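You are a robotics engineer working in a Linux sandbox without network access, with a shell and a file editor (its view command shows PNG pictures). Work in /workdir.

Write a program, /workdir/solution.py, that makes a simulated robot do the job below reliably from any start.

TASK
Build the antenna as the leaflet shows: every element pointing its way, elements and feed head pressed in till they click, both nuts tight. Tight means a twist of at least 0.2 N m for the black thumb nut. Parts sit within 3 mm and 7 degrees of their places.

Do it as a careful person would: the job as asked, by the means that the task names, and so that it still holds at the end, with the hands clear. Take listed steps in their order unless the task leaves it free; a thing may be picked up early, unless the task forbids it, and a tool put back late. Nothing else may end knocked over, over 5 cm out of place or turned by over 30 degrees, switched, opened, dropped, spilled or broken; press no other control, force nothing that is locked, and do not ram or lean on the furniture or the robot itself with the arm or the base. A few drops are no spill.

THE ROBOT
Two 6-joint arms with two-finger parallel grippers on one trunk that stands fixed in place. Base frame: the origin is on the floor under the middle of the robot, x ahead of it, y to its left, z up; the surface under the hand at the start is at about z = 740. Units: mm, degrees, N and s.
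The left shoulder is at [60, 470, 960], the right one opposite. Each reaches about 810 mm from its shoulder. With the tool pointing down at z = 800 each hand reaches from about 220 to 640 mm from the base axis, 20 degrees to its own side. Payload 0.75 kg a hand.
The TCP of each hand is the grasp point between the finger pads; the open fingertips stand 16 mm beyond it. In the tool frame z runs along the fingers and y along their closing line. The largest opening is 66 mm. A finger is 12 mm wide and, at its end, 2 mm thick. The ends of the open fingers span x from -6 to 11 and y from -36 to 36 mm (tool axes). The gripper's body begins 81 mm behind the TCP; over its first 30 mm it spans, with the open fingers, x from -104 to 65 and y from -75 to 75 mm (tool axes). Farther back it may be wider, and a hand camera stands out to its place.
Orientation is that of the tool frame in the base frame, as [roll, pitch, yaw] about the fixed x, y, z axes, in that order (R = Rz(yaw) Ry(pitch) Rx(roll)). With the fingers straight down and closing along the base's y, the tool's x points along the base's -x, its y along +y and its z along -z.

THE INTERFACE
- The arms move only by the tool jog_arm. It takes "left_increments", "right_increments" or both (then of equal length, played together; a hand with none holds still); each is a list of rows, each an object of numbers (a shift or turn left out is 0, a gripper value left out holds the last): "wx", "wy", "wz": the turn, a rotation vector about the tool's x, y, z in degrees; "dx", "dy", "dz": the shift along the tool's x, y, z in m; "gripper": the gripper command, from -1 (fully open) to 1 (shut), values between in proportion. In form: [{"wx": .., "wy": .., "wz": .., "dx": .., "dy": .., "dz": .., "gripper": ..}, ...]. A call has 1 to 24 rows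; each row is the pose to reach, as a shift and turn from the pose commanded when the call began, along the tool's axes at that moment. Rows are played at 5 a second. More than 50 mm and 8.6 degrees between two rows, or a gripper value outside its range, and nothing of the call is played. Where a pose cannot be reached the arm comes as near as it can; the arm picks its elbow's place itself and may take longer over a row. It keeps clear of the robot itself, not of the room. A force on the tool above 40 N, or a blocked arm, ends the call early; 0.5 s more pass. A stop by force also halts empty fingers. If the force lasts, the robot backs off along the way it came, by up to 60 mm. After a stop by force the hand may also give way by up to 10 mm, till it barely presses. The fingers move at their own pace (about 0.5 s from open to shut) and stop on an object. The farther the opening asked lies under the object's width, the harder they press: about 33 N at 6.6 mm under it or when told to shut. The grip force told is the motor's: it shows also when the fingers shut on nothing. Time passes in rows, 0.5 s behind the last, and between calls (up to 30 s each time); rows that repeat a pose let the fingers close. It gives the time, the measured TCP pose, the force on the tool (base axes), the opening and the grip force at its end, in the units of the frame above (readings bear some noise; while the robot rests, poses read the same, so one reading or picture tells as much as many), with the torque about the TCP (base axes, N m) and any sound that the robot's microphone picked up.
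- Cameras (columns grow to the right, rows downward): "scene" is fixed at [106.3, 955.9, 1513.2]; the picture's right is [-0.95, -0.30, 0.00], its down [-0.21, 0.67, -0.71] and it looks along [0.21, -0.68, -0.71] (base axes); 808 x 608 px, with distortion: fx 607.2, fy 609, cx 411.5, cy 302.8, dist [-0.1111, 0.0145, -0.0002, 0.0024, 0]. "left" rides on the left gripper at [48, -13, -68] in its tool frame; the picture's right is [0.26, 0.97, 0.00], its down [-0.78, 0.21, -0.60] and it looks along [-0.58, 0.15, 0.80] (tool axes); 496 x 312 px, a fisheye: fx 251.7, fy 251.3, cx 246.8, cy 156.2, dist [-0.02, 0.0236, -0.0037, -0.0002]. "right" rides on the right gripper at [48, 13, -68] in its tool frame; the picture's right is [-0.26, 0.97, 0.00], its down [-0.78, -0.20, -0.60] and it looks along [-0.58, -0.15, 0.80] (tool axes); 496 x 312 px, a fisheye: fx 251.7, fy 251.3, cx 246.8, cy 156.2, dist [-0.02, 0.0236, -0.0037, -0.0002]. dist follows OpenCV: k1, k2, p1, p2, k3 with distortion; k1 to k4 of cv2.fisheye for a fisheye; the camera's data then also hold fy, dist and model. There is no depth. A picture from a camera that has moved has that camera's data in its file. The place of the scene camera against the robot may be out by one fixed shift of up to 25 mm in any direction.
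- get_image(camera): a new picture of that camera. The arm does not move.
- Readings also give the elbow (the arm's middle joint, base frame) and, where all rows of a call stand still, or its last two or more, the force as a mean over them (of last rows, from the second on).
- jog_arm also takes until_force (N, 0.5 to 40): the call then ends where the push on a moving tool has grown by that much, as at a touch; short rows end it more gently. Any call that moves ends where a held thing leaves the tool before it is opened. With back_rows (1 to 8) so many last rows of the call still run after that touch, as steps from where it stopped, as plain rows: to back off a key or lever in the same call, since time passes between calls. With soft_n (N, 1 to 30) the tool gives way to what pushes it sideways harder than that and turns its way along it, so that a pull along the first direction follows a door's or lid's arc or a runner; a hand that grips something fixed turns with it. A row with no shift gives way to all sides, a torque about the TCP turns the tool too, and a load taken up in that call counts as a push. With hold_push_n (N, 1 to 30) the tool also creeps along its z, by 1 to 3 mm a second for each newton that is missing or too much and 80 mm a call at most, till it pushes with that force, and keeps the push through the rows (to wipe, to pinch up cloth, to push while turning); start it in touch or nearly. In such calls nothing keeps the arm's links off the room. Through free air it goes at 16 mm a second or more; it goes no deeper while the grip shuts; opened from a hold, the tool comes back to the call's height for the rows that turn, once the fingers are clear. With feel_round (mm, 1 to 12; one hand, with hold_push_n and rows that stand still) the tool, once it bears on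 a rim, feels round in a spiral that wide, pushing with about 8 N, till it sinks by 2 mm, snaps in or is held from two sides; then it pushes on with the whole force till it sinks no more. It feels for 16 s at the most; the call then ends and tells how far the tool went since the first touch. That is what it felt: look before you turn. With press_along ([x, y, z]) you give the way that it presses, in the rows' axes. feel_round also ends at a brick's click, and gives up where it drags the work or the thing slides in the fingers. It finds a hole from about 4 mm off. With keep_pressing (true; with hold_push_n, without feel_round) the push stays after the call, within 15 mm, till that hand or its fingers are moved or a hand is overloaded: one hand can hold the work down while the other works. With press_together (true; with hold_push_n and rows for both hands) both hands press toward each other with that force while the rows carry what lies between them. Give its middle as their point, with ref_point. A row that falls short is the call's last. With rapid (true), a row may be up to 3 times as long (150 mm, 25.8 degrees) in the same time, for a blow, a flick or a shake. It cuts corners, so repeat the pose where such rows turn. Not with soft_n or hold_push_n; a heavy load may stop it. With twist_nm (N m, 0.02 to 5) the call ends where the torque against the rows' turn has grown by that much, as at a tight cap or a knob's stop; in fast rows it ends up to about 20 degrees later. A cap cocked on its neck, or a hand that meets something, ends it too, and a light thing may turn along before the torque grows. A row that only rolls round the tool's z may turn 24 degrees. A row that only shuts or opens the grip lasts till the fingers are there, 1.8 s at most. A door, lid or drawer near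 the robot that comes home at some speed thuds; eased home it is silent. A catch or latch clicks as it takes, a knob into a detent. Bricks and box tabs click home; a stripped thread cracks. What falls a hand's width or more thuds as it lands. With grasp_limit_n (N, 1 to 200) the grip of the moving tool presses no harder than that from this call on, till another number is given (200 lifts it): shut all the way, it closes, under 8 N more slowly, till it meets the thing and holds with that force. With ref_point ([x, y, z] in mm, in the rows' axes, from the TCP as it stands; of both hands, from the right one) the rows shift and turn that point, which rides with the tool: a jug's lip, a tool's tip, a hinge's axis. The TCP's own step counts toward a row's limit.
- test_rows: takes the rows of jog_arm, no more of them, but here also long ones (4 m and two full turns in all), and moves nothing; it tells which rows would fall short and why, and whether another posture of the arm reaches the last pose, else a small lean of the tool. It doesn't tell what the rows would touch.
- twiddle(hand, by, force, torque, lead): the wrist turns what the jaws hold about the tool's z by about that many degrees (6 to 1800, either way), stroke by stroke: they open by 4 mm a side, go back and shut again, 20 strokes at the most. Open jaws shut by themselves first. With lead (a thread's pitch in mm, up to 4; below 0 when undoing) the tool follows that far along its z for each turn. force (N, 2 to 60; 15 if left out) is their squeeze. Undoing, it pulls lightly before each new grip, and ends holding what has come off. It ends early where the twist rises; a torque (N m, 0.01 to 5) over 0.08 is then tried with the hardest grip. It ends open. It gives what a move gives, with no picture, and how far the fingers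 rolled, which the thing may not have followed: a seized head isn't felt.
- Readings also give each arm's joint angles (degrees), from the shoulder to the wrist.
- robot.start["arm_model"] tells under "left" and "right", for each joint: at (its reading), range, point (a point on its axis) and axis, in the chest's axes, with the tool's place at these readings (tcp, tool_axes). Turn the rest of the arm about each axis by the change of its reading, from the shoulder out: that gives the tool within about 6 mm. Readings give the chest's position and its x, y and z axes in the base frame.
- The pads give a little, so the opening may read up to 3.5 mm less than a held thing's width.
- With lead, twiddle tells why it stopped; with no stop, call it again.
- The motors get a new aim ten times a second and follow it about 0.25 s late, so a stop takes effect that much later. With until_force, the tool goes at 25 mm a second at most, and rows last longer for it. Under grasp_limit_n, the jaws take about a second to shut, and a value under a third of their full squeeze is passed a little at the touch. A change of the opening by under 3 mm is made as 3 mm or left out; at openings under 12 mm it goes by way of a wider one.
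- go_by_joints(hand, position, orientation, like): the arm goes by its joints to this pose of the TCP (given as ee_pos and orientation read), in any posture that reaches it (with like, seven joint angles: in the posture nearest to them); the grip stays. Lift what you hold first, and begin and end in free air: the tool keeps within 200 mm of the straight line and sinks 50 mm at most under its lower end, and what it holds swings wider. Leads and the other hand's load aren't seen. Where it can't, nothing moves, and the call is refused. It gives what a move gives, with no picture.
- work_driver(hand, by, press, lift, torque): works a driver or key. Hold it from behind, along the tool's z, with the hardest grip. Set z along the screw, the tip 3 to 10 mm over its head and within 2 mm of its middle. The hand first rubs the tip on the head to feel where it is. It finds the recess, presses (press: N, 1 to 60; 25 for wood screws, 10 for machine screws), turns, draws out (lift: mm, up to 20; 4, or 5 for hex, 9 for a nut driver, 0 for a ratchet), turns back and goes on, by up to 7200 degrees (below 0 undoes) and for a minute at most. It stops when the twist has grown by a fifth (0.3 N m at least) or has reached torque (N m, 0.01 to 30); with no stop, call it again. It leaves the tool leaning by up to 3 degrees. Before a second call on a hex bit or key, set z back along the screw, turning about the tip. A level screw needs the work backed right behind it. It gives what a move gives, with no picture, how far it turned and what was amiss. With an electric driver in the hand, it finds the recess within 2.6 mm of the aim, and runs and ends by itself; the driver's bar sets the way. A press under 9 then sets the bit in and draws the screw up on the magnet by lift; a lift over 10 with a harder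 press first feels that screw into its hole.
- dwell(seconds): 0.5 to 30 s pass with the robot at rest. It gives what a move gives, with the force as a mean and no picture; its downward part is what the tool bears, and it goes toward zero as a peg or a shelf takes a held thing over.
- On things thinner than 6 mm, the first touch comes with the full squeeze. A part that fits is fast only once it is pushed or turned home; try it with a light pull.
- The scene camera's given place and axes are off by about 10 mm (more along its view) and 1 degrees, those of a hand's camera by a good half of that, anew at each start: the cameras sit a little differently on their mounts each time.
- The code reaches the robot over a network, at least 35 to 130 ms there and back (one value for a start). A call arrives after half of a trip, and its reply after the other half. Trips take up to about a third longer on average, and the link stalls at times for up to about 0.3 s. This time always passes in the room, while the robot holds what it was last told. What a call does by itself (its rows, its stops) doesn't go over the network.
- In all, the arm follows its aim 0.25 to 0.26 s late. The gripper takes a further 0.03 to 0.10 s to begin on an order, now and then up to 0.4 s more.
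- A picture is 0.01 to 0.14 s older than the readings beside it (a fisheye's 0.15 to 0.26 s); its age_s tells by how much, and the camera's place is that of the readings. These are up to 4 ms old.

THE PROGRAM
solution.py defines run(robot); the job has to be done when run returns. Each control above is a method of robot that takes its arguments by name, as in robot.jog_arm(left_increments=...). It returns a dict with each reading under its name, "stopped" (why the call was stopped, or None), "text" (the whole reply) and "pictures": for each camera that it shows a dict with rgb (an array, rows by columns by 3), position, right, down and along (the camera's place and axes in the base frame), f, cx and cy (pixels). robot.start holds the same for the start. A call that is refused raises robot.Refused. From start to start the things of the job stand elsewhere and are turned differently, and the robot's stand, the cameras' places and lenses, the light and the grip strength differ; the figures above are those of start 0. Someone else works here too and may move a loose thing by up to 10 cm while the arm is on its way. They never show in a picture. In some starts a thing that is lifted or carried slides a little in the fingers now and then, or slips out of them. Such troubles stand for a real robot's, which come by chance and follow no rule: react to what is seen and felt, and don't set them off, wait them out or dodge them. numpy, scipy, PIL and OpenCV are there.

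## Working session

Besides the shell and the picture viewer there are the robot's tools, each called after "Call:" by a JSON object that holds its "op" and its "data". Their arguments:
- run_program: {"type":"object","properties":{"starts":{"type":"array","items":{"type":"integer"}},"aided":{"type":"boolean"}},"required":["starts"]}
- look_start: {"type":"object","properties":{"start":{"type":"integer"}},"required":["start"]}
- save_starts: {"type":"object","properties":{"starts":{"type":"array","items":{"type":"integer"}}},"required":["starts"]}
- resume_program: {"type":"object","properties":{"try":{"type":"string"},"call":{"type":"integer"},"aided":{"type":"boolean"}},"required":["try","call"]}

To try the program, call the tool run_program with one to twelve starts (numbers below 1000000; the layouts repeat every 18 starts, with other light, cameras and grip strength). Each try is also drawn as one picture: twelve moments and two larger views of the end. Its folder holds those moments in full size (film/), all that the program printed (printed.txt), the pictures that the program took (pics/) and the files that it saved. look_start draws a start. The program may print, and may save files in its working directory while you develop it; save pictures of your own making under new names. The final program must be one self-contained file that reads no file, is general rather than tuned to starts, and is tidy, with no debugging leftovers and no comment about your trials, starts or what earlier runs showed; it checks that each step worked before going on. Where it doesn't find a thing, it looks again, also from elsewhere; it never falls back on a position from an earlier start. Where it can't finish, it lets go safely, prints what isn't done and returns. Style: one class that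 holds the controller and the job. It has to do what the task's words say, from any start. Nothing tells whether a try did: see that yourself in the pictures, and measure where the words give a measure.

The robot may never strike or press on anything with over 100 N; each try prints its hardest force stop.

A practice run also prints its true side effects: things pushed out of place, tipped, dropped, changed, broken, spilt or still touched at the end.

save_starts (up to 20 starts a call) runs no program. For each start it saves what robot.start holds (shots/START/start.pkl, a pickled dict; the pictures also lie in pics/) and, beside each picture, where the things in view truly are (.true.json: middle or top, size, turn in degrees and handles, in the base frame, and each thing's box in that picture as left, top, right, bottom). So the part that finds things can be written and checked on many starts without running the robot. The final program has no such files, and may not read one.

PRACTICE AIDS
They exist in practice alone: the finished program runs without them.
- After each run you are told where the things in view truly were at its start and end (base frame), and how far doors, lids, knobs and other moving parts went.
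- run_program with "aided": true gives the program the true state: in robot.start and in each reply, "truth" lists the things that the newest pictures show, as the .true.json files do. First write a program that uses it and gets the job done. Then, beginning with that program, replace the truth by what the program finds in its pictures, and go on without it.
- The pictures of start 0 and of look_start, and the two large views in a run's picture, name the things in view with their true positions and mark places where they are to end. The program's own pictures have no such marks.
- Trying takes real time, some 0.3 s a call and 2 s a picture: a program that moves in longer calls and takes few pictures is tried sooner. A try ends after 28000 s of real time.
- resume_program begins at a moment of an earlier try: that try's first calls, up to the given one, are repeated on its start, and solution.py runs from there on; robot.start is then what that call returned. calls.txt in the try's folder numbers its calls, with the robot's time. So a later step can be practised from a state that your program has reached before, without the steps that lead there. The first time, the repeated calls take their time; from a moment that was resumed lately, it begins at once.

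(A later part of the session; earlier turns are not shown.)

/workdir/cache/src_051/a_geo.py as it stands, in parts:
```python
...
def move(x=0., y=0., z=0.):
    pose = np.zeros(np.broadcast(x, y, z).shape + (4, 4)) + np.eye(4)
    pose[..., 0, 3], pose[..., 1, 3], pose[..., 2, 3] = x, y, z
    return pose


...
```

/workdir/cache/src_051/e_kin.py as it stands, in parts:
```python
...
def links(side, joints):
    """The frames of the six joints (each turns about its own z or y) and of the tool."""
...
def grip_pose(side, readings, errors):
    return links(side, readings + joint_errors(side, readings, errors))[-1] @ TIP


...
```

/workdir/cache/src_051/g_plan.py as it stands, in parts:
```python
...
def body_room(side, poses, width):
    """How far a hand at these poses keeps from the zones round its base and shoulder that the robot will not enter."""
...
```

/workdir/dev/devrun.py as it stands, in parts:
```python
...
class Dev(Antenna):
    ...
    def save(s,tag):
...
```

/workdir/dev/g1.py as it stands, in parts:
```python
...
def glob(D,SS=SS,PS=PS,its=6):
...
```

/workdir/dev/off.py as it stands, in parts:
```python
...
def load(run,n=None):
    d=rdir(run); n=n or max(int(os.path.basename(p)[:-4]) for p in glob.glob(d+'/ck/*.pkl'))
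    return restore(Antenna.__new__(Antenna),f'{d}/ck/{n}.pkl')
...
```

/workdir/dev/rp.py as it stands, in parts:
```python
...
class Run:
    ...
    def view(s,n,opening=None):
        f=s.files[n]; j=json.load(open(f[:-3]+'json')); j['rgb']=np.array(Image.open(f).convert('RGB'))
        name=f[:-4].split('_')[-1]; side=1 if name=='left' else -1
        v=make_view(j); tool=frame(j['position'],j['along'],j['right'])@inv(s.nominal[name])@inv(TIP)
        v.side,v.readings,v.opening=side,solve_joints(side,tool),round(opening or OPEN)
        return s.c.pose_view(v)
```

```bash
cd /workdir; cp cache/solution_051.py solution.py; cmp solution.py cache/solution_051.py && echo restored; ls runs/054_start152 runs/054_start152/pics; cat dev/rp.py; cat dev/n5.py; cat src/e_kin.py
```

```text
restored
runs/054_start152:
calls.txt
film
film.png
pics
printed.txt
solution.py

runs/054_start152/pics:
1510_left.json
1510_left.png
1511_scene.json
1511_scene.png
"""offline views and calibration from the saved pictures of a self-contained run"""
import sys,glob,json,pickle,os
from main import *
from PIL import Image
class Run:
    def __init__(s,run,start):
        s.dir=f'/workdir/runs/{run}_start{start}/pics/'
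        class R: pass
        R.start=pickle.load(open(f'/workdir/shots/{start}/start.pkl','rb'))
        s.c=c=Antenna(R); s.nominal={a.name:a.mount.copy() for a in c.arms}
        s.files={int(os.path.basename(f).split('_')[0]):f for f in glob.glob(s.dir+'*.png') if 'scene' not in f}
        s.files.pop(0,None); s.order=sorted(s.files)
        cache=f'/workdir/cache/rp_{run}_{start}.pkl'
        if os.path.exists(cache):
            d,c.boom.pose=pickle.load(open(cache,'rb'))
            for a,x in zip(c.arms,d): a.errors,a.mount,a.gain=x
        else:
            views=[s.view(n) for n in s.order[:32]]
            c.boom.pose=band_pose(views[:3],BOOM_TOP,lambda p:p[:,1,1]>.95)[0]
            for a in c.arms:
                own=[v for v in views[:18] if v.side==a.side]; a.opening=OPEN
                print(a.name,len(own),c.seat_camera(a,own))
                for v in own: c.sight_boom(v)
            for v in views[18:]: c.sight_boom(v)
            print([len(a.sightings) for a in c.arms],c.boom.pose[:3,3].round(1))
            pickle.dump(([(a.errors,a.mount,a.gain) for a in c.arms],c.boom.pose),open(cache,'wb'))
    def view(s,n,opening=None):
        f=s.files[n]; j=json.load(open(f[:-3]+'json')); j['rgb']=np.array(Image.open(f).convert('RGB'))
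        name=f[:-4].split('_')[-1]; side=1 if name=='left' else -1
        v=make_view(j); tool=frame(j['position'],j['along'],j['right'])@inv(s.nominal[name])@inv(TIP)
        v.side,v.readings,v.opening=side,solve_joints(side,tool),round(opening or OPEN)
        return s.c.pose_view(v)
from rp import *
r=Run('051',152); c=r.c
fh=next(t for t in c.things if t.kind=='feed head')
print('boom',c.boom.pose[:3,3].round(1))
vs=[r.view(1499),r.view(1502,31)]
off=c.boom.pose[:3,3]-(500,314,810)
f=find_part(vs,fh,np.array([244,213,751.])+off,[]); print(f.score,f.count,f.pose.round(2))
for e in fh.alike:
    g=best_fit(vs,fh.shape,(f.pose@e)[None],[3,3,3,5,5,5],[],6); print(g.pose[:3,2].round(2),'%.2f/%d %.1f'%(g.score,g.count,merit(g)),g.pose[:3,3].round(1))
a=c.arms[0]; print('hand',grip_pose(1,vs[1].readings,a.errors).round(2))
ims=[np.array(Image.open(r.files[n]).convert('RGB').resize((744,468),Image.BICUBIC)) for n in (1499,1502)]
Image.fromarray(np.hstack(ims)).save('../v/feed152b.png')

# ---------------------------------------------------------------- the arms

DOWN = np.diag([-1., 1., -1., 1.])
TIP = move(3.8, 0, 15.6)                    # the grip frame, midway between the fingertips, in the tool frame
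UPPER_ARM, FOREARM, HAND, BEND = 305.853, 300., 199.744, 11.227
LOWEST = np.array([-170, -95, 23, -165, 14, -170])
HIGHEST = np.array([170, 66, 170, 165, 121, 170])
SAG = np.array([0, .75, .3, 0, 0, 0])        # how far each joint rests from its aim, friction aside
FRICTION = np.array([.13, .9, .22, .08, .2, .12])   # how far each joint lags behind its aim
CAUTION = np.array([.8, .25, .8, .8, .8, .8])       # the share of that lag that is left out when a nudge turns back
STIFFNESS = np.array([4.7, 4.7, 4.7, 1.9, 1.9, 1.9])    # N m per degree
OPEN = 66.
# An arm's errors: joint offsets, give of the wrist joints under the hand's weight, the camera's seat.
USUAL_ERRORS = np.r_[0, -.2, -.15, 0, 0, 0, 0, -.3, 1.2, np.zeros(6)]
ERROR_SPREAD = np.r_[.9, .6, .6, 2, 1.6, 2.7, .3, .4, .3, [.3] * 3, [.2] * 3]


def links(side, joints):
    """The frames of the six joints (each turns about its own z or y) and of the tool."""
    joints = np.moveaxis(joints, -1, 0)
    frames = [move(60, 470 * side, 960) @ turn('z', joints[0])]
    frames.append(frames[-1] @ turn('y', joints[1] + BEND))
    frames.append(frames[-1] @ move(z=UPPER_ARM) @ turn('y', joints[2] - BEND))
    frames.append(frames[-1] @ move(z=FOREARM) @ turn('z', joints[3]))
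    frames.append(frames[-1] @ turn('y', joints[4]))
    frames.append(frames[-1] @ turn('z', joints[5]))
    return frames + [frames[-1] @ move(z=HAND)]


def solve_joints(side, tool):
    """The joint angles for a pose of the tool, elbow up; out of reach, those of the stretched arm."""
    x, y, z = np.moveaxis(tool[..., :3, 3] - HAND * tool[..., :3, 2] - (60, 470 * side, 960), -1, 0)
    cosine = (x * x + y * y + z * z - UPPER_ARM ** 2 - FOREARM ** 2) / (2 * UPPER_ARM * FOREARM)
    elbow = np.arccos(np.clip(cosine, -1, 1))
    shoulder = np.arctan2(np.hypot(x, y), z) - np.arctan2(FOREARM * np.sin(elbow), UPPER_ARM + FOREARM * np.cos(elbow))
    waist, shoulder, elbow = np.degrees([np.arctan2(y, x), shoulder, elbow])
    rest = np.moveaxis(turn('y', -shoulder - elbow) @ turn('z', -waist) @ tool, (-2, -1), (0, 1))
    wrist = np.arctan2([rest[1, 2], np.hypot(rest[0, 2], rest[1, 2]), rest[2, 1]], [rest[0, 2], rest[2, 2], -rest[2, 0]])
    return np.stack([waist, shoulder - BEND, elbow + BEND, *np.degrees(wrist)], -1)


def leeway(joints):
    """How far the joints are from the nearest of their limits."""
    return np.minimum(joints - LOWEST, HIGHEST - joints).min(-1)


def joint_path(side, stations, pace):
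    """Joint angles that lead through the stations, in steps that move the fingertips by about pace."""
    path = [np.array(stations[:1])]
    for a, b in zip(stations, stations[1:]):
        poses = links(side, np.linspace(a, b, 9))[-1] @ TIP
        far, turned = gap(poses[:-1], poses[1:])
        path.append(np.linspace(a, b, int(8 * np.maximum(far, 5 * turned).max() / pace) + 2)[1:])
    return np.vstack(path)


def give(side, joints):
    """How far the joints give way to a newton that lifts the fingertips."""
    heights = (links(side, joints + np.r_[np.zeros((1, 6)), np.eye(6)])[-1] @ TIP)[:, 2, 3]
    return np.degrees(heights[1:] - heights[0]) / 1000 / STIFFNESS


def joint_errors(side, joints, errors):
    """What has to be added to the readings of the joints to get their true angles."""
    frames = links(side, joints)
    lever = apply(frames[5], [-44, -3, 100]) - frames[3][..., :3, 3]
    torques = [.0069 * (lever[..., 0] * link[..., 1, axis] - lever[..., 1] * link[..., 0, axis])
               for link, axis in zip(frames[3:], (2, 1, 2))]
    return errors[:6] + np.stack([0 * torques[0]] * 3 + torques, -1) * np.r_[0, 0, 0, errors[6:9]]


def grip_pose(side, readings, errors):
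    return links(side, readings + joint_errors(side, readings, errors))[-1] @ TIP


def calibrate(arms, boom):
    """Finds the arms' errors and the lower boom's place from all sightings of that boom."""
    def misfit(values):
        pose = move(*values[:2], BOOM_TOP) @ turn('z', values[2])
        rows = [values[2:3]]
        for arm, errors in zip(arms, values[3:].reshape(2, -1)):
            rows.append((errors - USUAL_ERRORS) / ERROR_SPREAD)
            if arm.sightings:
                readings, seen, root = map(np.array, zip(*arm.sightings))
                cameras = grip_pose(arm.side, readings, errors) @ to_pose(errors[9:]) @ arm.mount
                off = np.einsum('nij,nj->ni', root, to_step(inv(cameras @ seen) @ pose))
                size = (off ** 2).sum(1, keepdims=True) / 30 + 1e-9
                rows.append((off * np.sqrt(np.log1p(size) / size)).ravel())
        return np.concatenate(rows)
    values = np.r_[to_step(boom)[[0, 1, 5]], arms[0].errors, arms[1].errors]
    values = least_squares(misfit, values, x_scale='jac', max_nfev=15).x
    arms[0].errors, arms[1].errors = values[3:].reshape(2, -1)
    return move(*values[:2], BOOM_TOP) @ turn('z', values[2])
```

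```bash
cd /workdir; python3 - <<'E'
from PIL import Image
d='runs/054_start152/pics/'
a=Image.open(d+'1510_left.png').convert('RGB').resize((992,624),Image.BICUBIC)
b=Image.open(d+'1511_scene.png').convert('RGB')
m=Image.new('RGB',(992+808,624)); m.paste(a,(0,0)); m.paste(b,(992,0)); m.save('v/probe152.png')
E
ls runs/051_start152/pics | grep png | tail -32 | tr '\n' ' '; cat src/f_find.py
```

```text
594_right.png 609_left.png 621_left.png 633_left.png 645_left.png 649_left.png 652_left.png 662_left.png 666_left.png 679_left.png 683_left.png 686_left.png 693_left.png 702_left.png 717_left.png 720_left.png 723_left.png 726_left.png 735_left.png 748_left.png 762_left.png 767_left.png 772_left.png 782_left.png 786_left.png 794_left.png 880_left.png 886_right.png 889_right.png 897_right.png 903_right.png 914_right.png 
# ---------------------------------------------------------------- pictures: finding things

BRIGHTNESS = {'metal': 1.15, 'white': 1.4, 'bright white': 2.1}
TINTS = dict(red=(-14, 13, .3), orange=(14, 41, .3), brass=(32, 60, .33), wood=(26, 54, .17), yellow=(47, 86, .22),
             green=(100, 170, .27), blue=(199, 235, .42), purple=(241, 293, .27))     # hues from and to, least saturation


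def make_view(picture):
    """gain makes the bench top's colour (1, 1, 1); mask holds the depth from which each pixel is hidden."""
    image = picture['rgb'].astype(np.float32)
    return Record(image=image, dist=np.array(picture['dist']), focal=np.array([picture['f'], picture['fy']]),
                  centre=np.array([picture['cx'], picture['cy']]), gain=1 / np.median(image[:70].reshape(-1, 3), 0),
                  mask=np.full(image.shape[:2], 1e9, np.float32))


def find_mount(view, width):
    """The camera's true seat in the grip frame, from a view of the open fingers posed at its nominal seat."""
    fingers, camera, tries = finger_outline(width), view.pose, []
    for depth in range(-18, 19, 6):
        point = camera[:3, 2] * depth
        swing = slide(view, fingers, move(*point), 60, step=3)[1]
        start = move(*apply(camera @ swing @ inv(camera), point))
        tries.append(fit([view], fingers, np.eye(4), [6, 6, 6, .3, .3, .3], start=start, reaches=(8, 5, 3, 2)))
    best = max(tries, key=lambda result: result.score)
    return inv(best.pose) @ camera, best.score


def finger_mask(view, mount, width):
    """The depth at which each line of sight of a hand's camera meets that hand's fingers."""
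    height, breadth = view.mask.shape
    pixels = np.stack(np.meshgrid(np.arange(0, breadth, 2), np.arange(0, height, 2)), -1).reshape(-1, 2) + .5
    fingers = make_shape([(finger_solid(side, width, depths), 'black') for side in (1, -1) for depths in ((0, 53), (53, 63, 80))],
                         spacing=50)
    depth = 1e3 * entry(fingers, mount[:3, 3], apply(mount, rays(view, pixels) * 1e3), .6)
    depth = cv2.erode(depth.reshape(height // 2, -1).astype(np.float32), np.ones((3, 3)))
    return cv2.resize(depth, (breadth, height), interpolation=cv2.INTER_NEAREST)


def painted(view, paint, colours):
    """Which of these colours of a view may be the given paint."""
    grey = (colours * view.gain * [.88, 1, 1.14]).astype(np.float32)
    hue, saturation, value = np.moveaxis(cv2.cvtColor(grey.reshape(-1, 1, 3), cv2.COLOR_RGB2HSV).reshape(grey.shape), -1, 0)
    if paint in BRIGHTNESS:
        return (saturation < .2) & (value > BRIGHTNESS[paint])
    if paint == 'black':
        return value < .68
    low, high, least = TINTS[paint]
    return ((hue - low) % 360 < high - low) & (saturation > least) & (value > .45)


def blobs(view, paint, screens=()):
    """The lines of sight to the patches of a paint that lie beside the screens, and the angles (radians) that they span."""
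    area = (painted(view, paint, view.image) & (view.mask > 1e3)).astype(np.uint8)
    rows, columns = np.nonzero(area)
    area[rows, columns] = in_sight(view, rays(view, np.c_[columns, rows]) * 900, screens)
    if paint not in HUES:
        area = cv2.morphologyEx(binary_fill_holes(area).astype(np.uint8), cv2.MORPH_OPEN,
                                cv2.getStructuringElement(cv2.MORPH_ELLIPSE, (7, 7)))
    _, _, stats, middles = cv2.connectedComponentsWithStats(area)
    keep = stats[1:, 4] > 4
    return rays(view, middles[1:][keep]) @ view.pose[:3, :3].T, np.sqrt(stats[1:, 4][keep]) / view.focal[0]


def at_height(eye, courses, height):
    return eye + courses * (height - eye[..., 2:]) / np.minimum(courses[..., 2:], -1e-3)


def band_pose(views, height, wanted, screens=()):
    """The level pose of a boom that explains most patches of the bands' colours, and how many of its bands show."""
    points, colours = [np.zeros((0, 3))], []
    for view, (index, colour) in itertools.product(views, enumerate(COLOURS)):
        found = at_height(view.pose[:3, 3], blobs(view, colour, screens)[0], height - 3)
        found = found[abs(found[:, 0] - 450) < 350]
        points.append(found)
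        colours += [index] * len(found)
    points, colours = np.vstack(points)[:, :2], np.array(colours, int)
    few = np.unique(np.c_[(points / 8).round(), colours], axis=0, return_index=True)[1]
    first, second = (index.ravel() for index in np.meshgrid(few, few))
    course, best = points[first] - points[second], (0., np.eye(4))
    for a, b in itertools.combinations(range(len(BANDS)), 2):
        span = BANDS[a, 1] - BANDS[b, 1]
        pairs = (colours[first] == a // 2) & (colours[second] == b // 2) & (abs(norm(course, axis=1) - span) < 6)
        poses = (move(*points[first[pairs]].T, height) @ turn('z', np.degrees(np.arctan2(*(course[pairs] * [-1, 1]).T)))
                 @ move(*-BANDS[a]))
        poses = poses[wanted(poses)]
        if span > 80 and len(poses):
            bands = apply(poses, BANDS)[..., :2]
            scores = sum(np.exp(-(norm(bands[:, k, None] - points[colours == k // 2], axis=-1).min(1, initial=99) / 6) ** 2)
                         for k in range(len(BANDS)))
            best = max(best, (scores.max(), poses[scores.argmax()]), key=lambda pair: pair[0])
    return best[::-1]


def plan_view(views, area, height, screens):
    """The directions of the edges in a map of the bench at one height, with cells of 2 mm."""
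    cells = np.stack(np.meshgrid(np.arange(*area[0], 2.), np.arange(*area[1], 2.), height, indexing='ij'), -1)[:, :, 0]
    total, weights = 0, 1e-30
    for view in views:
        ahead = apply(inv(view.pose), cells.reshape(-1, 3))
        weight = in_sight(view, ahead, screens) * (100 * (view.pose[2, 3] - height) / (ahead ** 2).sum(1)) ** 6
        weight = weight.reshape(cells.shape[:2] + (1,))
        total = total + weight * view.gain * sample(view.image, project(view, ahead.reshape(cells.shape)))
        weights = weights + weight
    known = cv2.erode((weights > 1e-20).astype(np.uint8), np.ones((7, 7)))[..., None]
    return Record(cells=cells, slopes=np.gradient(cv2.GaussianBlur(total / weights, (0, 0), .8), axis=(0, 1)) * known)


def outline_poses(plan, shape, yaws, count):
    """The level poses at which the edges of a shape at its height zero suit a map best."""
    edges = shape.edges[(abs(shape.edges[:, [2, 5]]).max(1) < .1) & (shape.edges[:, 19] >= 0)]
    points = np.vstack([np.linspace(edge[[0, 1, 2, 12, 13, 14]], edge[[3, 4, 5, 12, 13, 14]],
                                    2 + int(norm(edge[:3] - edge[3:6]) / 2)) for edge in edges])
    slopes = [slope @ -edges[0, 15:18] for slope in plan.slopes]
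    slopes = (slopes / (np.hypot(*slopes) + .04)).astype(np.float32)
    size, scores = int(shape.radius / 2) + 2, []
    for yaw in yaws:
        cells = tuple((apply(turn('z', yaw), points[:, :3])[:, :2] / 2).round().astype(int).T + size)
        kernels = np.zeros((2, 2 * size + 1, 2 * size + 1), np.float32)
        for kernel, normals in zip(kernels, unit(apply(turn('z', yaw), points[:, 3:])[:, :2]).T):
            np.add.at(kernel, cells, normals / len(points))
        scores.append(sum(cv2.filter2D(slope, -1, kernel, borderType=cv2.BORDER_CONSTANT)
                          for slope, kernel in zip(slopes, kernels)))
    turns, scores, poses = np.argmax(scores, 0), np.max(scores, 0), []
    for _ in range(count):
        cell = np.unravel_index(scores.argmax(), scores.shape)
        poses.append(move(*plan.cells[cell]) @ turn('z', yaws[turns[cell]]))
        scores[norm(plan.cells - plan.cells[cell], axis=-1) < 20] = -1
    return poses


def meeting_points(views, paint, screens, wanted, highest):
    """Where lines of sight to patches of a paint meet; with a single view, where they reach the bench."""
    found = [(view.pose[:3, 3], course, span, index) for index, view in enumerate(views)
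             for course, span in zip(*blobs(view, paint, screens))]
    if not found:
        return []
    eyes, courses, spans, owners = map(np.array, zip(*found))
    heights = TABLE + np.r_[9, 6:highest:3]
    points = np.stack([at_height(eyes, courses, height) for height in heights], 1)
    size = spans[:, None] * norm(points - eyes[:, None], axis=-1)
    ray, level = np.nonzero((size > 13) & (size < 42) & wanted(points))
    points, used = points[ray, level], np.unique(ray)
    if not len(used):
        return []
    agree = np.exp(-(norm(np.cross(points[:, None] - eyes[used], courses[used]), axis=-1) / 5) ** 2)
    result = []
    while len(result) < 12:
        support = sum(agree[:, owners[used] == owner].max(1) for owner in set(owners[used]))
        best = (support * np.where(level == 0, 1, .85)).argmax()
        if support[best] < min(1.4, .9 * len(views)):
            break
        result.append(points[best])
        taken = agree[best] > .1
        agree[:, taken] = 0
        agree[np.isin(ray, used[taken])] = 0
    return result


def nearest_views(views, point, screens, count):
    """The nearest views that show a part around a point. The point itself may be hidden, as in a stud."""
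    seeing = [view for view in views
              if in_sight(view, apply(inv(view.pose), [point + 8 * unit(view.pose[:3, 3] - point)]), screens)[0]]
    return sorted(seeing, key=lambda view: norm(view.pose[:3, 3] - point))[:count]


def paint_share(views, points, paint, screens):
    """For each point, the share of the views seeing it that show the paint there."""
    hits, seen = .1, .25
    for view in views:
        ahead = apply(inv(view.pose), points.reshape(-1, 3))
        visible = in_sight(view, ahead, screens)
        hits = hits + (visible & painted(view, paint, sample(view.image, project(view, ahead))))
        seen = seen + visible
    return (hits / seen).reshape(points.shape[:-1])


def rod_poses(views, thing, hub, screens):
    """Poses of an element with its hub at a point: for the likeliest ways of its rod, each way that its peg may point."""
    end, slopes = thing.shape.corners[:, 0].max(), np.r_[-60:-12:4, -12:33:3, 33:70:4]
    poses = (move(*hub) @ turn('z', np.arange(0, 360, 2.))[:, None] @ turn('y', slopes)).reshape(-1, 4, 4)
    poses = poses[apply(poses, [end, 0, 0])[:, 2] > TABLE - 2]
    left, rod, right = (paint_share(views, apply(poses, np.linspace([18, y, 0], [end - 17, y, 0], 4)), 'metal', screens).mean(1)
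                        for y in (11, 0, -11))
    cap = paint_share(views, apply(poses, [end - 6, 0, 0]), thing.paint, screens)
    scores, best = rod - (left + right) / 4 + cap - .3 * abs(poses[:, 2, 0]), []
    least = scores.max() - .4
    while len(best) < 4 and scores.max() > least:
        best.append(scores.argmax())
        scores[angle_between(poses[:, :3, 0], poses[best[-1], :3, 0]) < 15] = -1
    return (poses[best, None] @ turn('x', np.arange(0, 360, 45.))).reshape(-1, 4, 4)


def slipped_poses(views, thing, pinch, screens, count=6):
    """The poses, of those into which a part can slide or swing in a pinch, that suit the paints in the views best."""
    angle, x, z = (axis.ravel() for axis in np.meshgrid(range(-90, 91, 5), range(-21, 22, 3), range(-9, 10, 3)))
    poses = pinch @ turn('y', angle) @ move(x, 0, z) @ inv(pinch) @ thing.pose
    scores = -abs(angle) / 400 - np.hypot(x, z) / 150 - 9 * (distance(thing.shape, apply(inv(poses), pinch[:3, 3])) > 2)
    for points, paint in thing.shape.patches:
        scores += paint_share(views, apply(poses, points), paint, screens).mean(1) * (.5 if paint == 'metal' else 1)
    best = []
    for _ in range(count):
        best.append(scores.argmax())
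        scores[(abs(angle - angle[best[-1]]) < 8) & (np.hypot(x - x[best[-1]], z - z[best[-1]]) < 5)] = -9
    return poses[best]


def unrolled(thing, pose):
    """Of the poses that look much like a given one, that which is nearest to how a part was thought to be; in a stack."""
    poses = pose @ inv(thing.alike)
    return poses[gap(poses, thing.pose)[1].argmin(), None]


def merit(result):
    """Counts the edges that a fit explains against those that it leaves unexplained."""
    return (result.good - .45).sum()


def clearly_best(expected, other):
    better = merit(other) > merit(expected) + 2 + .05 * expected.count and other.count > expected.count / 3
    return other if better else expected


def best_fit(views, shape, guesses, spread, screens, reach=4):
    """The best fit from any of the guesses that keeps above the bench."""
    screens = screens_before(views, apply(guesses, shape.cloud).reshape(-1, 3), screens)
    tries = [fit(views, shape, guess, spread, screens, (reach, reach / 2)) for guess in guesses if headroom(shape, guess) > -9]
    tries = [fit(views, shape, result.pose, spread, screens, (3, 2, 1.5)) for result in sorted(tries, key=merit)[-4:]]
    return max((result for result in tries if result.count > 8 and headroom(shape, result.pose) > -6), key=merit,
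               default=Record(pose=guesses[0], score=0., count=0, good=np.zeros(0)))


def find_part(views, thing, point, screens):
    """The best fit of a small part around a point."""
    views = nearest_views(views, point, screens, 4)
    if views and thing.kind == 'element':
        guesses = rod_poses(views, thing, point, screens)
    else:
        two_ways = thing.kind != 'spacer'
        upright = turn('z', np.arange(0, 90 if thing.kind == 'feed head' else 1, 18.))
        lying = turn('z', np.arange(0, 360 if two_ways else 180, 20.)) @ turn('x', 90)
        ends = np.concatenate([upright, turn('z', np.arange(0, 360, 60.)) @ turn('x', 28)])
        guesses = move(*point) @ np.concatenate([ends, lying] + [ends @ turn('x', 180)] * two_ways)
        guesses = move(z=np.clip(-headroom(thing.shape, guesses), 0, 7)) @ guesses
    return best_fit(views, thing.shape, guesses, [5, 5, 5, 8, 8, 8], screens)
```

View /workdir/v/probe152.png

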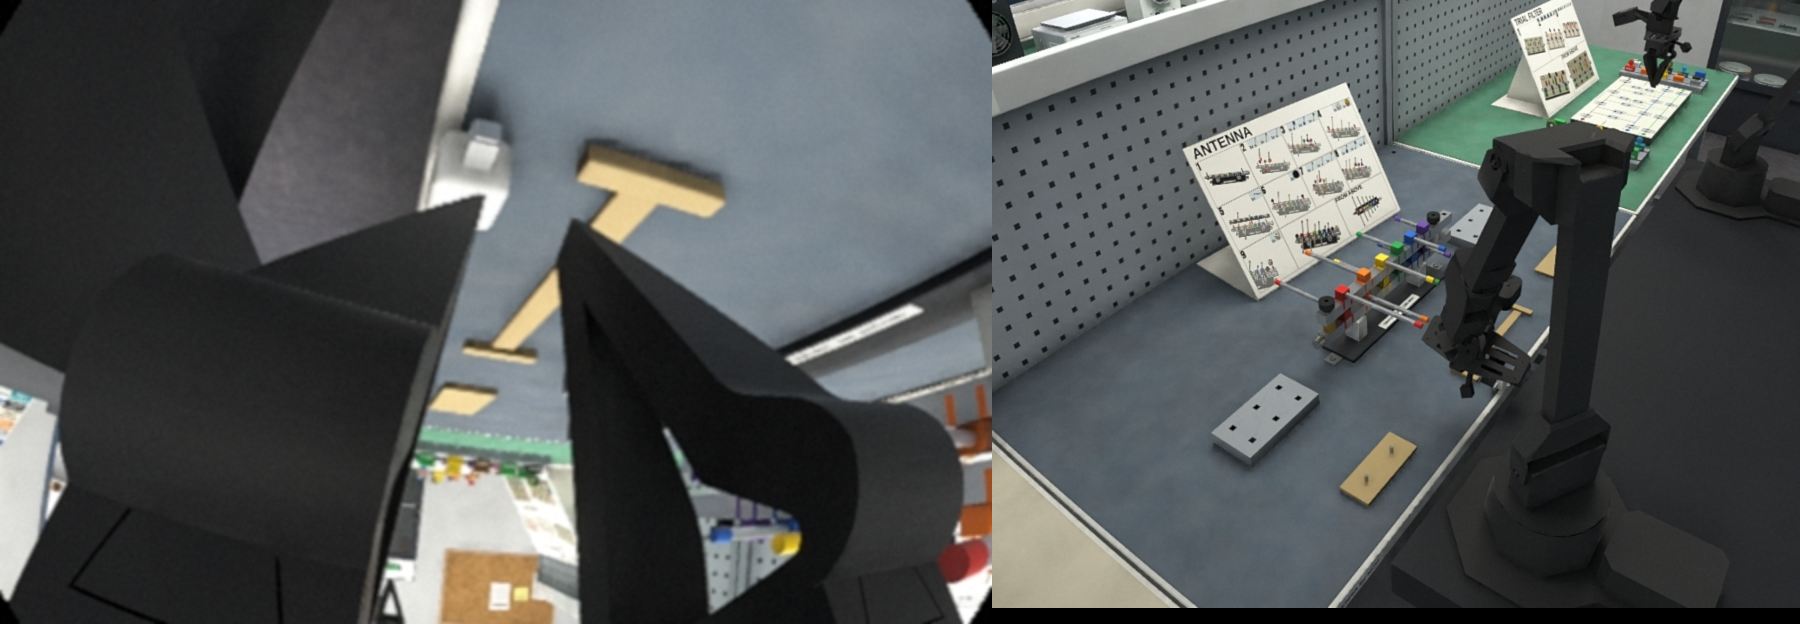

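```bash
cd /workdir/dev; export OMP_NUM_THREADS=1 OPENBLAS_NUM_THREADS=1; cat > n6.py <<'E'
from rp import *
np.set_printoptions(suppress=True,linewidth=170)
r=Run('051',152); c=r.c
a=c.arms[0]
for n in r.order[-34:]:
    v=r.view(n)
    tool=links(v.side,v.readings)[-1]
    g=grip_pose(v.side,v.readings,c.arms[v.side<0].errors)
    print(n,v.side,'tool',tool[:3,3].round(1),Rotation.from_matrix(tool[:3,:3]).as_euler('xyz',degrees=True).round(0),'tip',g[:3,3].round(1),'j',v.readings.round(1),'room',body_room(v.side,g[None],17).round(1),body_room(v.side,(g@move(z=40))[None],17).round(1))
E
python3 n6.py; grep -n get_image ../runs/051_start152/calls.txt | tail -34 | awk '{printf "%s ",$1}'; grep -n "def robot_base" -A8 ../src/c_models.py
```

```text
1378 1 tool [362.8  45.3 899.9] [104.  -6.   4.] tip [373.3  32.1 892.8] j [ -39.2   28.7  116.8 -122.    54.2 -113.1] room [79.4] [78.]
1391 1 tool [494.9  85.7 900.5] [-178.  -14.   -1.] tip [505.2  77.9 888.8] j [-45.2  43.9  53.9  11.4  73.4 133.5] room [99.] [99.]
1404 1 tool [494.9  84.9 891.7] [-178.  -14.   -1.] tip [505.2  77.3 879.9] j [-45.5  44.7  54.1  12.   72.8 132.7] room [99.] [99.]
1431 1 tool [485.9  86.3 917.2] [-177.  -13.   -1.] tip [495.9  79.  905.1] j [-46.   43.2  51.9  11.8  78.  133. ] room [99.] [99.]
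1437 -1 tool [ 611.8 -322.4  817.9] [ 159.   24. -146.] tip [ 614.3 -319.5  804.1] j [  5.1  47.   69.1  35.2  58.2 -50.4] room [99.] [99.]
1440 -1 tool [ 651.  -261.6  797. ] [-180.   25. -126.] tip [ 656.4 -261.9  782.9] j [ 14.7  54.6  56.2  19.4  51.2 -49.3] room [99.] [99.]
1450 1 tool [327.1  36.9 943.1] [147.  15.  20.] tip [335.9  24.5 933.9] j [-49.3  16.9  97.8 -35.5  43.2 128. ] room [135.] [108.]
1460 1 tool [488.7  47.  895.5] [-177.  -29.   -2.] tip [500.6  38.9 886. ] j [-52.4  43.7  59.1  27.5  62.9 119.3] room [99.] [99.]
1468 1 tool [492.5  45.7 886.5] [-177.  -29.   -2.] tip [504.3  37.7 876.9] j [-52.3  45.3  57.9  27.7  62.8 118.6] room [99.] [99.]
1480 1 tool [472.2  45.2 902.7] [-179.  -31.   -2.] tip [484.   36.6 893.6] j [-54.1  39.3  66.4  29.8  58.3 115.1] room [99.] [99.]
1484 1 tool [260.5 288.  835.6] [-159.   31.  106.] tip [264.  282.7 819.6] j [-15.9   6.8 141.7 -53.   48.9 105.9] room [58.8] [33.7]
1487 1 tool [244.7 246.  799.2] [-179.   31.   87.] tip [251.1 243.8 782.7] j [-32.    9.8 146.6 -73.6  28.7 129.6] room [14.8] [6.1]
1499 1 tool [255.3 290.2 828.4] [-158.   30.  107.] tip [258.4 285.2 812.2] j [-16.    8.  142.2 -52.8  48.4 105.7] room [54.4] [28.4]
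1502 1 tool [245.6 245.6 799.4] [-179.   31.   86.] tip [252.  243.3 783. ] j [-32.1   9.8 146.3 -72.9  28.7 128.9] room [15.2] [6.4]
1514 1 tool [255.2 289.8 828.1] [-158.   30.  107.] tip [258.3 284.8 811.9] j [-16.3   8.1 142.1 -52.5  48.3 104.8] room [54.4] [28.6]
1517 1 tool [246.1 247.  800.1] [-179.   31.   86.] tip [252.5 244.8 783.6] j [-31.6   9.6 146.9 -74.7  28.7 131.1] room [14.8] [6.5]
1529 1 tool [254.  290.7 828.9] [-158.   30.  107.] tip [257.2 285.7 812.7] j [-16.2   7.5 142.6 -52.7  48.1 105.3] room [52.9] [28.8]
1532 1 tool [246.6 247.9 799.5] [-179.   31.   87.] tip [253.  245.6 783. ] j [-31.2   9.9 146.6 -73.8  29.1 130.2] room [14.9] [7.2]
1546 1 tool [254.7 289.8 827.8] [-158.   30.  106.] tip [257.8 284.9 811.6] j [-16.4   8.1 142.  -52.2  48.3 105.3] room [54.2] [27.9]
1549 1 tool [246.  247.1 799.2] [-179.   31.   87.] tip [252.4 244.8 782.8] j [-31.7   9.8 146.5 -73.2  28.8 129.4] room [15.] [6.5]
1561 1 tool [257.1 289.  829.2] [-158.   30.  107.] tip [260.3 283.9 813.1] j [-16.4   8.  141.7 -52.3  48.4 105.1] room [56.3] [29.1]
1564 1 tool [245.7 246.9 799.6] [-179.   31.   87.] tip [252.1 244.7 783.1] j [-31.7   9.7 146.6 -73.6  28.7 129.7] room [15.1] [6.5]
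1576 1 tool [254.  290.3 826.3] [-158.   30.  107.] tip [257.2 285.5 810.1] j [-16.3   8.1 142.6 -53.1  47.6 105.6] room [52.8] [26.4]
1579 1 tool [244.9 246.1 799.9] [-179.   31.   86.] tip [251.2 243.7 783.4] j [-31.7   9.8 146.4 -72.9  29.2 129.4] room [15.6] [7.1]
1591 1 tool [255.  292.1 827.9] [-158.   30.  107.] tip [258.1 287.1 811.7] j [-15.6   8.  142.4 -52.7  48.4 105.6] room [54.] [28.1]
1594 1 tool [245.9 245.7 798.7] [-179.   31.   86.] tip [252.3 243.4 782.2] j [-31.9  10.1 146.3 -73.4  28.7 129.7] room [14.3] [6.3]
1606 1 tool [255.5 291.3 828.2] [-157.   30.  107.] tip [258.5 286.3 812. ] j [-15.7   8.2 142.  -52.4  48.8 105.4] room [54.9] [28.7]
1609 1 tool [247.6 246.1 800.5] [-179.   31.   86.] tip [254.1 243.8 784.1] j [-31.7   9.7 146.4 -73.5  28.7 129.9] room [15.4] [7.7]
1623 1 tool [255.2 290.5 828.2] [-158.   30.  107.] tip [258.3 285.6 812. ] j [-16.1   8.  142.1 -52.5  48.4 105.5] room [54.5] [28.2]
1626 1 tool [247.  245.5 800.9] [-179.   31.   87.] tip [253.4 243.1 784.5] j [-31.8   9.6 146.3 -73.   28.9 128.8] room [16.4] [7.9]
1639 1 tool [255.8 289.8 826.7] [-158.   30.  107.] tip [259.  284.9 810.5] j [-16.5   8.2 142.  -52.4  47.8 104.8] room [54.9] [27.1]
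1642 1 tool [245.9 247.  800.1] [-179.   31.   86.] tip [252.4 244.7 783.7] j [-31.6   9.6 146.5 -73.   28.9 129.8] room [15.3] [6.7]
1654 1 tool [255.3 290.7 829.2] [-158.   30.  107.] tip [258.4 285.7 813. ] j [-16.    7.9 141.9 -52.   48.8 105.1] room [54.8] [29.4]
1657 1 tool [245.6 246.5 799.4] [-179.   31.   87.] tip [252.  244.2 783. ] j [-31.8   9.8 146.4 -73.   28.8 128.9] room [15.4] [6.5]
1310:1310 1323:1323 1336:1336 1363:1363 1368:1368 1371:1371 1381:1381 1391:1391 1399:1399 1411:1411 1415:1415 1418:1418 1430:1430 1433:1433 1445:1445 1448:1448 1460:1460 1463:1463 1476:1476 1479:1479 1491:1491 1494:1494 1506:1506 1509:1509 1521:1521 1524:1524 1536:1536 1539:1539 1553:1553 1556:1556 1569:1569 1572:1572 1584:1584 1587:1587 56:def robot_base():
57-    """The front of the slab that the arms stand on, and their shoulders."""
58-    shoulders = [barrel(radius, heights) + [60, 470 * side, 0] for side in (1, -1)
59-                 for radius, heights in ((105, (826, 845)), (80, (845, 1030)))]
60-    return make_shape([(corners, 'black') for corners in shoulders + [box((130, 168), (-600, 600), (770, 826))]], spacing=10)
61-
62-
63-def element(colour):
64-    end = LENGTHS[COLOURS.index(colour)] - 9
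```

```bash
cd /workdir; python3 - <<'E'
import json,glob
for s in sorted(glob.glob('shots/*'),key=lambda p:int(p.split('/')[1])):
    seen=None
    for f in glob.glob(s+'/pics/*.true.json'):
        d=json.load(open(f))
        for t in (d if isinstance(d,list) else d.get('things',d)):
            if 'feed' in t['name']: seen=(t['centre'],t['yaw'],t['tilt'])
    n=int(s.split('/')[1]); print(n,n%18,seen)
E
ls runs | grep -E "start(8|26|44|62|80|98|116|134)$"; for r in $(ls runs | grep -E "start(62|80|98|116|134)$"); do echo == $r; head -c 900 runs/$r/printed.txt; done
```

```text
0 0 None
1 1 None
2 2 None
3 3 None
4 4 None
5 5 None
6 6 None
7 7 None
8 8 None
9 9 None
10 10 None
11 11 None
12 12 None
13 13 None
14 14 None
15 15 None
16 16 None
17 17 None
137 11 None
139 13 None
146 2 None
152 8 None
155 11 None
157 13 None
007_start8
028_start8
036_start62
037_start8
038_start80
038_start98
039_start80
039_start98
040_start116
046_start134
== 036_start62
== 038_start80
== 038_start98
== 039_start80
== 039_start98
== 040_start116
== 046_start134
the right arm was stopped: stopped in row 8 (right hand): the held thing left the tool; the commanded pose is now the measured one
the orange element slipped out of the right hand
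the right arm was stopped: stopped in row 8 (right hand): the held thing left the tool; the commanded pose is now the measured one
the blue element slipped out of the right hand
the left arm was stopped: stopped in row 2 (left hand): the force on the tool passed its limit at 40 N (the readings are from after the stop); the commanded pose is now the measured one
the left arm was stopped: stopped in row 2 (left hand): the force on the tool passed its limit at 40 N (the readings are from after the stop); the commanded pose is now the measured one
the left arm was stopped: stopped in row 2 (left hand): the force on the tool passed its limit at 40 N (the readings are from after the stop); the commanded pose is now t
```

```bash
cd /workdir; cat dev/devrun.py; ls dev; cat dev/stop.txt
```

```text
import sys,os,time,traceback; sys.path.insert(0,'/workdir/dev')
from dbg import *
import main
T0=time.time(); LIMIT=11000
def say(*a):
    with open('notes.txt','a') as f: print(*a,file=f)
class Proxy:
    def __init__(s,robot,n=0): s.robot=robot; s.n=n; s.start=robot.start; s.Refused=robot.Refused; s.pics=0
    def __getattr__(s,name):
        f=getattr(s.robot,name)
        def g(**k):
            s.n+=1; r=f(**k)
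            if time.time()-T0>LIMIT: raise TimeoutError('dev limit')
            if name=='get_image': s.pics+=1
            else:
                rows=k.get('left_increments') or k.get('right_increments')
                with open('log.pkl','ab') as fh: pickle.dump((s.n,name,sys._getframe(2).f_code.co_name if name=='jog_arm' else '',{a:(len(b),b[-1]) if 'incr' in a else b for a,b in k.items()},{a:b for a,b in r.items() if a.startswith(('left_','right_')) or a in('t','stopped')}),fh)
                txt=[l for l in r['text'].split('\n') if l.strip() and not l.startswith(('left_','right_','chest','t:','left joints','right joints','stops so far'))]
                if k.get('until_force')==.5 and r['stopped'] and 'heard' not in r['text']: pass
                elif txt and name!='dwell' or 'hold_push_n' in k and 'twist_nm' not in k or 'heard' in r['text']: say(f'   #{s.n}',name,*[f'{a[:6]}={b}' for a,b in k.items() if 'incr' not in a and a not in('hand','press_along')],' | '.join(txt).replace('; the commanded pose is now the measured one','').replace('tool went since the first touch','went').replace('it sank and bears again, or is held from two sides','sank')[:400])
            return r
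        return g
def P6(P): return None if P is None else np.r_[P[:3,3],Rotation.from_matrix(P[:3,:3]).as_euler('xyz',degrees=True)].round(1).tolist()
def nm(t): return f'{t.paint} {t.kind}{t.number}'
class Dev(Antenna):
    def look(s,arm):
        v=super().look(arm); os.makedirs('views',exist_ok=True); s.nv=getattr(s,'nv',0)+1; v.n=s.nv
        d=dict(vars(v),image=v.image.astype('u1'),mask=None,things=[(t.number,t.pose) for t in s.things],arms=[(a.pose,a.opening) for a in s.arms],mount=arm.mount,call=s.robot.n)
        pickle.dump(d,open(f'views/{s.nv}.pkl','wb')); return v
    def save(s,tag):
        s.read(s.robot.dwell(seconds=.5)); os.makedirs('ck',exist_ok=True)
        st={k:v for k,v in vars(s).items() if k not in('robot','reply')}
        masks=[a.masks for a in s.arms]
        for a in s.arms: a.masks={}
        keep=[(t,t.grasps) for t in s.things if hasattr(t,'grasps')]
        for t,_ in keep: t.grasps=None
        pickle.dump(st,open(f'ck/{s.robot.n}.pkl','wb'))
        for t,g in keep: t.grasps=g
        for a,m in zip(s.arms,masks): a.masks=m
        say(f'== ck {s.robot.n} {tag} t={s.reply["t"]:.0f} real={time.time()-T0:.0f} cpu={time.process_time():.0f} view={getattr(s,"nv",0)}')
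def restore(c,path):
    st=pickle.load(open(path,'rb')); vars(c).update(st); G={}; refresh(c)
    for t in c.things:
        if hasattr(t,'grasps'):
            if (t.kind,t.paint) not in G: G[t.kind,t.paint]=make_grasps(t.kind,t.shape)
            t.grasps=G[t.kind,t.paint]; t.same,t.alike,t.resting=attitudes(t.kind,t.shape)
    for t in c.things: vars(t).setdefault('vain_searches',0); vars(t).setdefault('plainness',0.)
    if not hasattr(c.steps[0],'begun'): c.steps=c.leaflet_steps()
    c.snapped=False
    if not hasattr(c,'dice'): c.dice=np.random.default_rng(0)
    return c
def begin(robot,cls=Dev):
    if robot.start['t']>1:
        path=open('/workdir/dev/resume.txt').read().strip(); c=restore(cls.__new__(cls),path)
        c.robot=Proxy(robot,int(os.path.basename(path)[:-4])); c.read(robot.start); return c,True
    return cls(Proxy(robot)),False
def gs(g):
    P=g['pose']; return 'w%.0f p%s z%s y%s'%(g['width'],P[:3,3].round(1).tolist(),P[:3,2].round(2).tolist(),P[:3,1].round(1).tolist())
def st(P): return to_step(P).round(1).tolist()
def wrapm(name,report):
    f=getattr(Antenna,name)
    def g(s,*a,**k):
        pre=report(s,None,*a,**k); r=f(s,*a,**k); report(s,(r,pre),*a,**k); return r
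    setattr(Dev,name,g)
LAST={}
_fit=main.fit
def fit2(*a,**k):
    r=_fit(*a,**k); LAST.setdefault('fits',[]).append(r); del LAST['fits'][:-60]; return r
main.fit=fit2
def r_route(s,o,t,*a,**k):
    if o and not getattr(s,'quiet',0): say(f' #{s.robot.n} route',nm(t),'%.1f'%o[0].cost,*[a.name[0]+' '+gs(g) for a,g in o[0].holds or []],'ASKEW' if o[0].holds and o[0].stance is not None and o[0].stance['width']>o[0].holds[0][1]['width'] else '')
def r_confirm(s,o,t,v):
    if not o: LAST['fits']=[]; return t.pose
    F=LAST['fits']; say(f'  v{s.nv} confirm',o[0],st(inv(o[1])@t.pose),'head %.1f'%headroom(t.shape,t.pose),'flat %.2f/%d free %.2f last %.2f/%d'%(F[-3].score,F[-3].count,F[-2].score,F[-1].score,F[-1].count))
def r_load(s,o,a,v):
    if not o:
        r=s.fit_load(a,[v],a.load.pose[None]); say(f'  v{s.nv} load','own' if v.side==a.side else 'other',st(inv(a.load.pose)@r.pose),'sc %.2f/%d'%(r.score,r.count),'ex'*a.examined)
def r_examine(s,o,a):
    if not o: LAST['fits']=[]; return a.grasp['pose'].copy()
    F=LAST['fits']; say(f'  v{s.nv} examine',st(o[1]@inv(a.grasp['pose'])),'firm',a.grasp['firm'],'merits',[round(merit(f)) for f in F[1:7]],'best %.2f/%d'%(lambda b:(b.score,b.count))(max(F,key=merit)),len(F))
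def r_site(s,o,v,step):
    if o: b=LAST['fits'][-1]; LAST['site']=o[0]; say('   site',st(inv(step.base.pose@step.place)@o[0]),'sc %.2f/%d'%(b.score,b.count))
def r_press(s,o,a,*x,**k):
    r=st(inv(LAST['site'])@a.load.pose) if a.load and 'site' in LAST else None
    if not o: return r
    say('   feel',o[1],'->',r,s.snapped,a.opening)
def r_press2(s,o,a,forces):
    if not o: return a.pose,s.robot.n
    say('   press','held' if a.load else 'thumb','calls',s.robot.n-o[1][1]-1,(a.pose[:3,3]-o[1][0][:3,3]).round(1),'SNAP' if s.snapped else 'no',LAST.pop('F',''))
def r_bear(s,o,a,p,f,**k):
    if o and 'until_force' in k: LAST['F']=LAST.get('F','')+str(np.round(s.reply[a.name+'_contact_force']).astype(int).tolist()).replace(' ','')

def r_inspect(s,o,t,goal,v):
    if o: b=LAST['fits'][-1]; say(f'  v{s.nv} inspect',st(inv(goal)@b.pose),'sc %.2f/%d'%(b.score,b.count))
def quiet(name):
    f=getattr(Antenna,name)
    def g(s,*a,**k):
        s.quiet=getattr(s,'quiet',0)+1
        try: return f(s,*a,**k)
        finally: s.quiet-=1
    setattr(Dev,name,g)
quiet('foresee')
main.print=lambda *a: say('!!',*a)
def r_settle(s,o,a,goal,tol,point=(0,0,0)):
    if not o: LAST['trace']=[(a.pose,a.joints)]; return s.robot.n
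    T=LAST.pop('trace')
    if not o[0] or s.robot.n-o[1]>8:
        say('   settle',o[0],s.robot.n-o[1],(apply(a.pose,point)-apply(goal,point)).round(1),st(a.pose@inv(goal))[3:])
        say('     trace',a.joints.round(),*[(apply(P,point)-apply(goal,point)).round(1).tolist() for P,J in T]); say('     tracej',*[(J-a.joints).round(2).tolist() for P,J in T])
def r_follow(s,o,a,*x,**k):
    if o and 'M' in LAST: LAST['M'].append(s.reply[a.name+'_moment'][2])
    if o and 'trace' in LAST: LAST['trace'].append((a.pose,a.joints))
def r_grip(s,o,a,t,g):
    if not o: return a.pose
    say(f'  #{s.robot.n} grip',a.name,a.opening,'moved',st(inv(o[1])@a.pose))
for n,r in dict(follow=r_follow,route=r_route,confirm=r_confirm,measure_load=r_load,site=r_site,settle=r_settle,grip=r_grip,feel_in=r_press,press=r_press2,bear=r_bear,inspect=r_inspect,examine=r_examine).items(): wrapm(n,r)
def refresh(c):
    for t in c.things:
        vars(t.shape).setdefault('dark',False); t.name=t.kind if t.paint=='many' else f'{t.paint} {t.kind}'
        if t.kind=='lower boom': t.shape=lower_boom()
        if t.kind=='element': t.shape=element(t.paint)
        if t.number==0: t.shape=robot_base()
        if t.kind=='feed head': t.shape=feed_head()
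        if t.kind=='nut': t.shape=thumb_nut()
        if t.kind=='stand': t.shape=stand()
        if t.kind=='base plate': t.shape=base_plate()
        if t.kind=='spacer': t.shape=spacer(t.paint)
        if t.kind=='upper boom': t.shape=upper_boom()

def r_wring(s,o,a,p,idle):
    if not o: LAST['M']=[]
    else: say('   wring',o[0],'idle',idle,LAST.pop('M'),a.opening)
def r_tighten(s,o,step):
    if o: say('   tight h %.1f'%s.offset(step.base.pose@step.place,step.thing)[1])
def r_stroke(s,o,seat):
    if o: say('   stroke',o[0][0].name,len(o[0][1]),lean(o[0][1][0]).round())
def r_carry(s,o,step):
    if o: s.save(f'step {s.steps.index(step)} {step.paint} {step.kind}')
def r_survey(s,o):
    if o: say(P6(s.boom.pose),[len(a.sightings) for a in s.arms],[t.kind for t in s.things[23:]],'missing',[nm(t) for t in s.missing()]); s.save('survey')
def r_reloc(s,o,t,p):
    if not o: say('  relocate',nm(t),P6(t.pose))
def r_search(s,o,t,*a):
    say('  search',nm(t),*([P6(t.pose)] if o else ['...']))
for n,r in dict(wring=r_wring,tighten=r_tighten,stroke=r_stroke,carry_out=r_carry,survey=r_survey,search=r_search).items(): wrapm(n,r)
quiet('relocate'); _rl=Dev.relocate
def _reloc(s,t,*p):
    say('  relocate',nm(t),P6(t.pose)); r=_rl(s,t,*p); say('  relocated',r,P6(t.pose)); return r
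Dev.relocate=_reloc
def _manage(action,*a):
    try: action(*a); return True
    except (RuntimeError,ValueError) as e:
        say('!!',e if isinstance(e,RuntimeError) else traceback.format_exc()); return False
Dev.manage=staticmethod(_manage)

def r_lift(s,o,a):
    if not o: return a.pose
    d=a.pose[:3,3]-o[1][:3,3]
    if norm(d[:2])>8 or d[2]>50: say('   lift',d.round())
wrapm('lift_out',r_lift)
def r_push(s,o,a,sw):
    say('  push_along',nm(sw.thing),nm(a.load) if a.load else '',P6(sw.pose),P6(sw.thing.pose))
wrapm('push_along',r_push)
def _unplug(s,a,v=None):
    LAST['fits']=[]; P=a.load.pose; t=np.degrees(np.cross(P[:3,2],(0,0,1)))[:2].round(1)
    try: Antenna.unplug(s,a,v)
    finally: say(f'  v{s.nv} unplug tilt',t,*['%.2f/%d'%(f.score,f.count) for f in LAST['fits']])
Dev.unplug=_unplug
__pycache__
bf.py
build.py
c1.py
c2.py
collect.py
dbg.py
devrun.py
dry.py
dry2.py
e1.pkl
e1.py
e2.py
e3.py
ed.py
ex10.py
ex11.py
ex12.py
ex13.py
ex14.py
ex8.py
ex9.py
exa.py
exb.py
f1.py
f2.py
f3.py
fh.py
fo.py
g1.py
hv.py
hv2.py
j1.py
j2.py
j3.py
k1.py
k2.py
k3.py
kdry.py
kid.py
kin.py
ld.py
ld2.py
lg.py
main.py
mont.py
ms.py
mv.py
n1.py
n2.py
n3.py
n4.py
n5.py
n6.py
nf.py
nt.sh
o2.py
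off.py
ortho.py
oth.py
p1.py
plat.py
presses.py
q1.py
r1.py
r2.py
rc.py
redo.py
redo2.py
resume.txt
rig.py
rp.py
s1.py
s2.py
s3.py
s49.py
sl.py
sp.py
sp2.py
sp3.py
sp4.py
stop.txt
sub.py
sur.py
sv.py
t1.py
t2.py
t3.py
t4.py
t5.py
t6.py
t7.py
t8.py
t9.py
tl.py
vis0.py
vv.py
w1.py
why.py
x.py
zm.py
18
```

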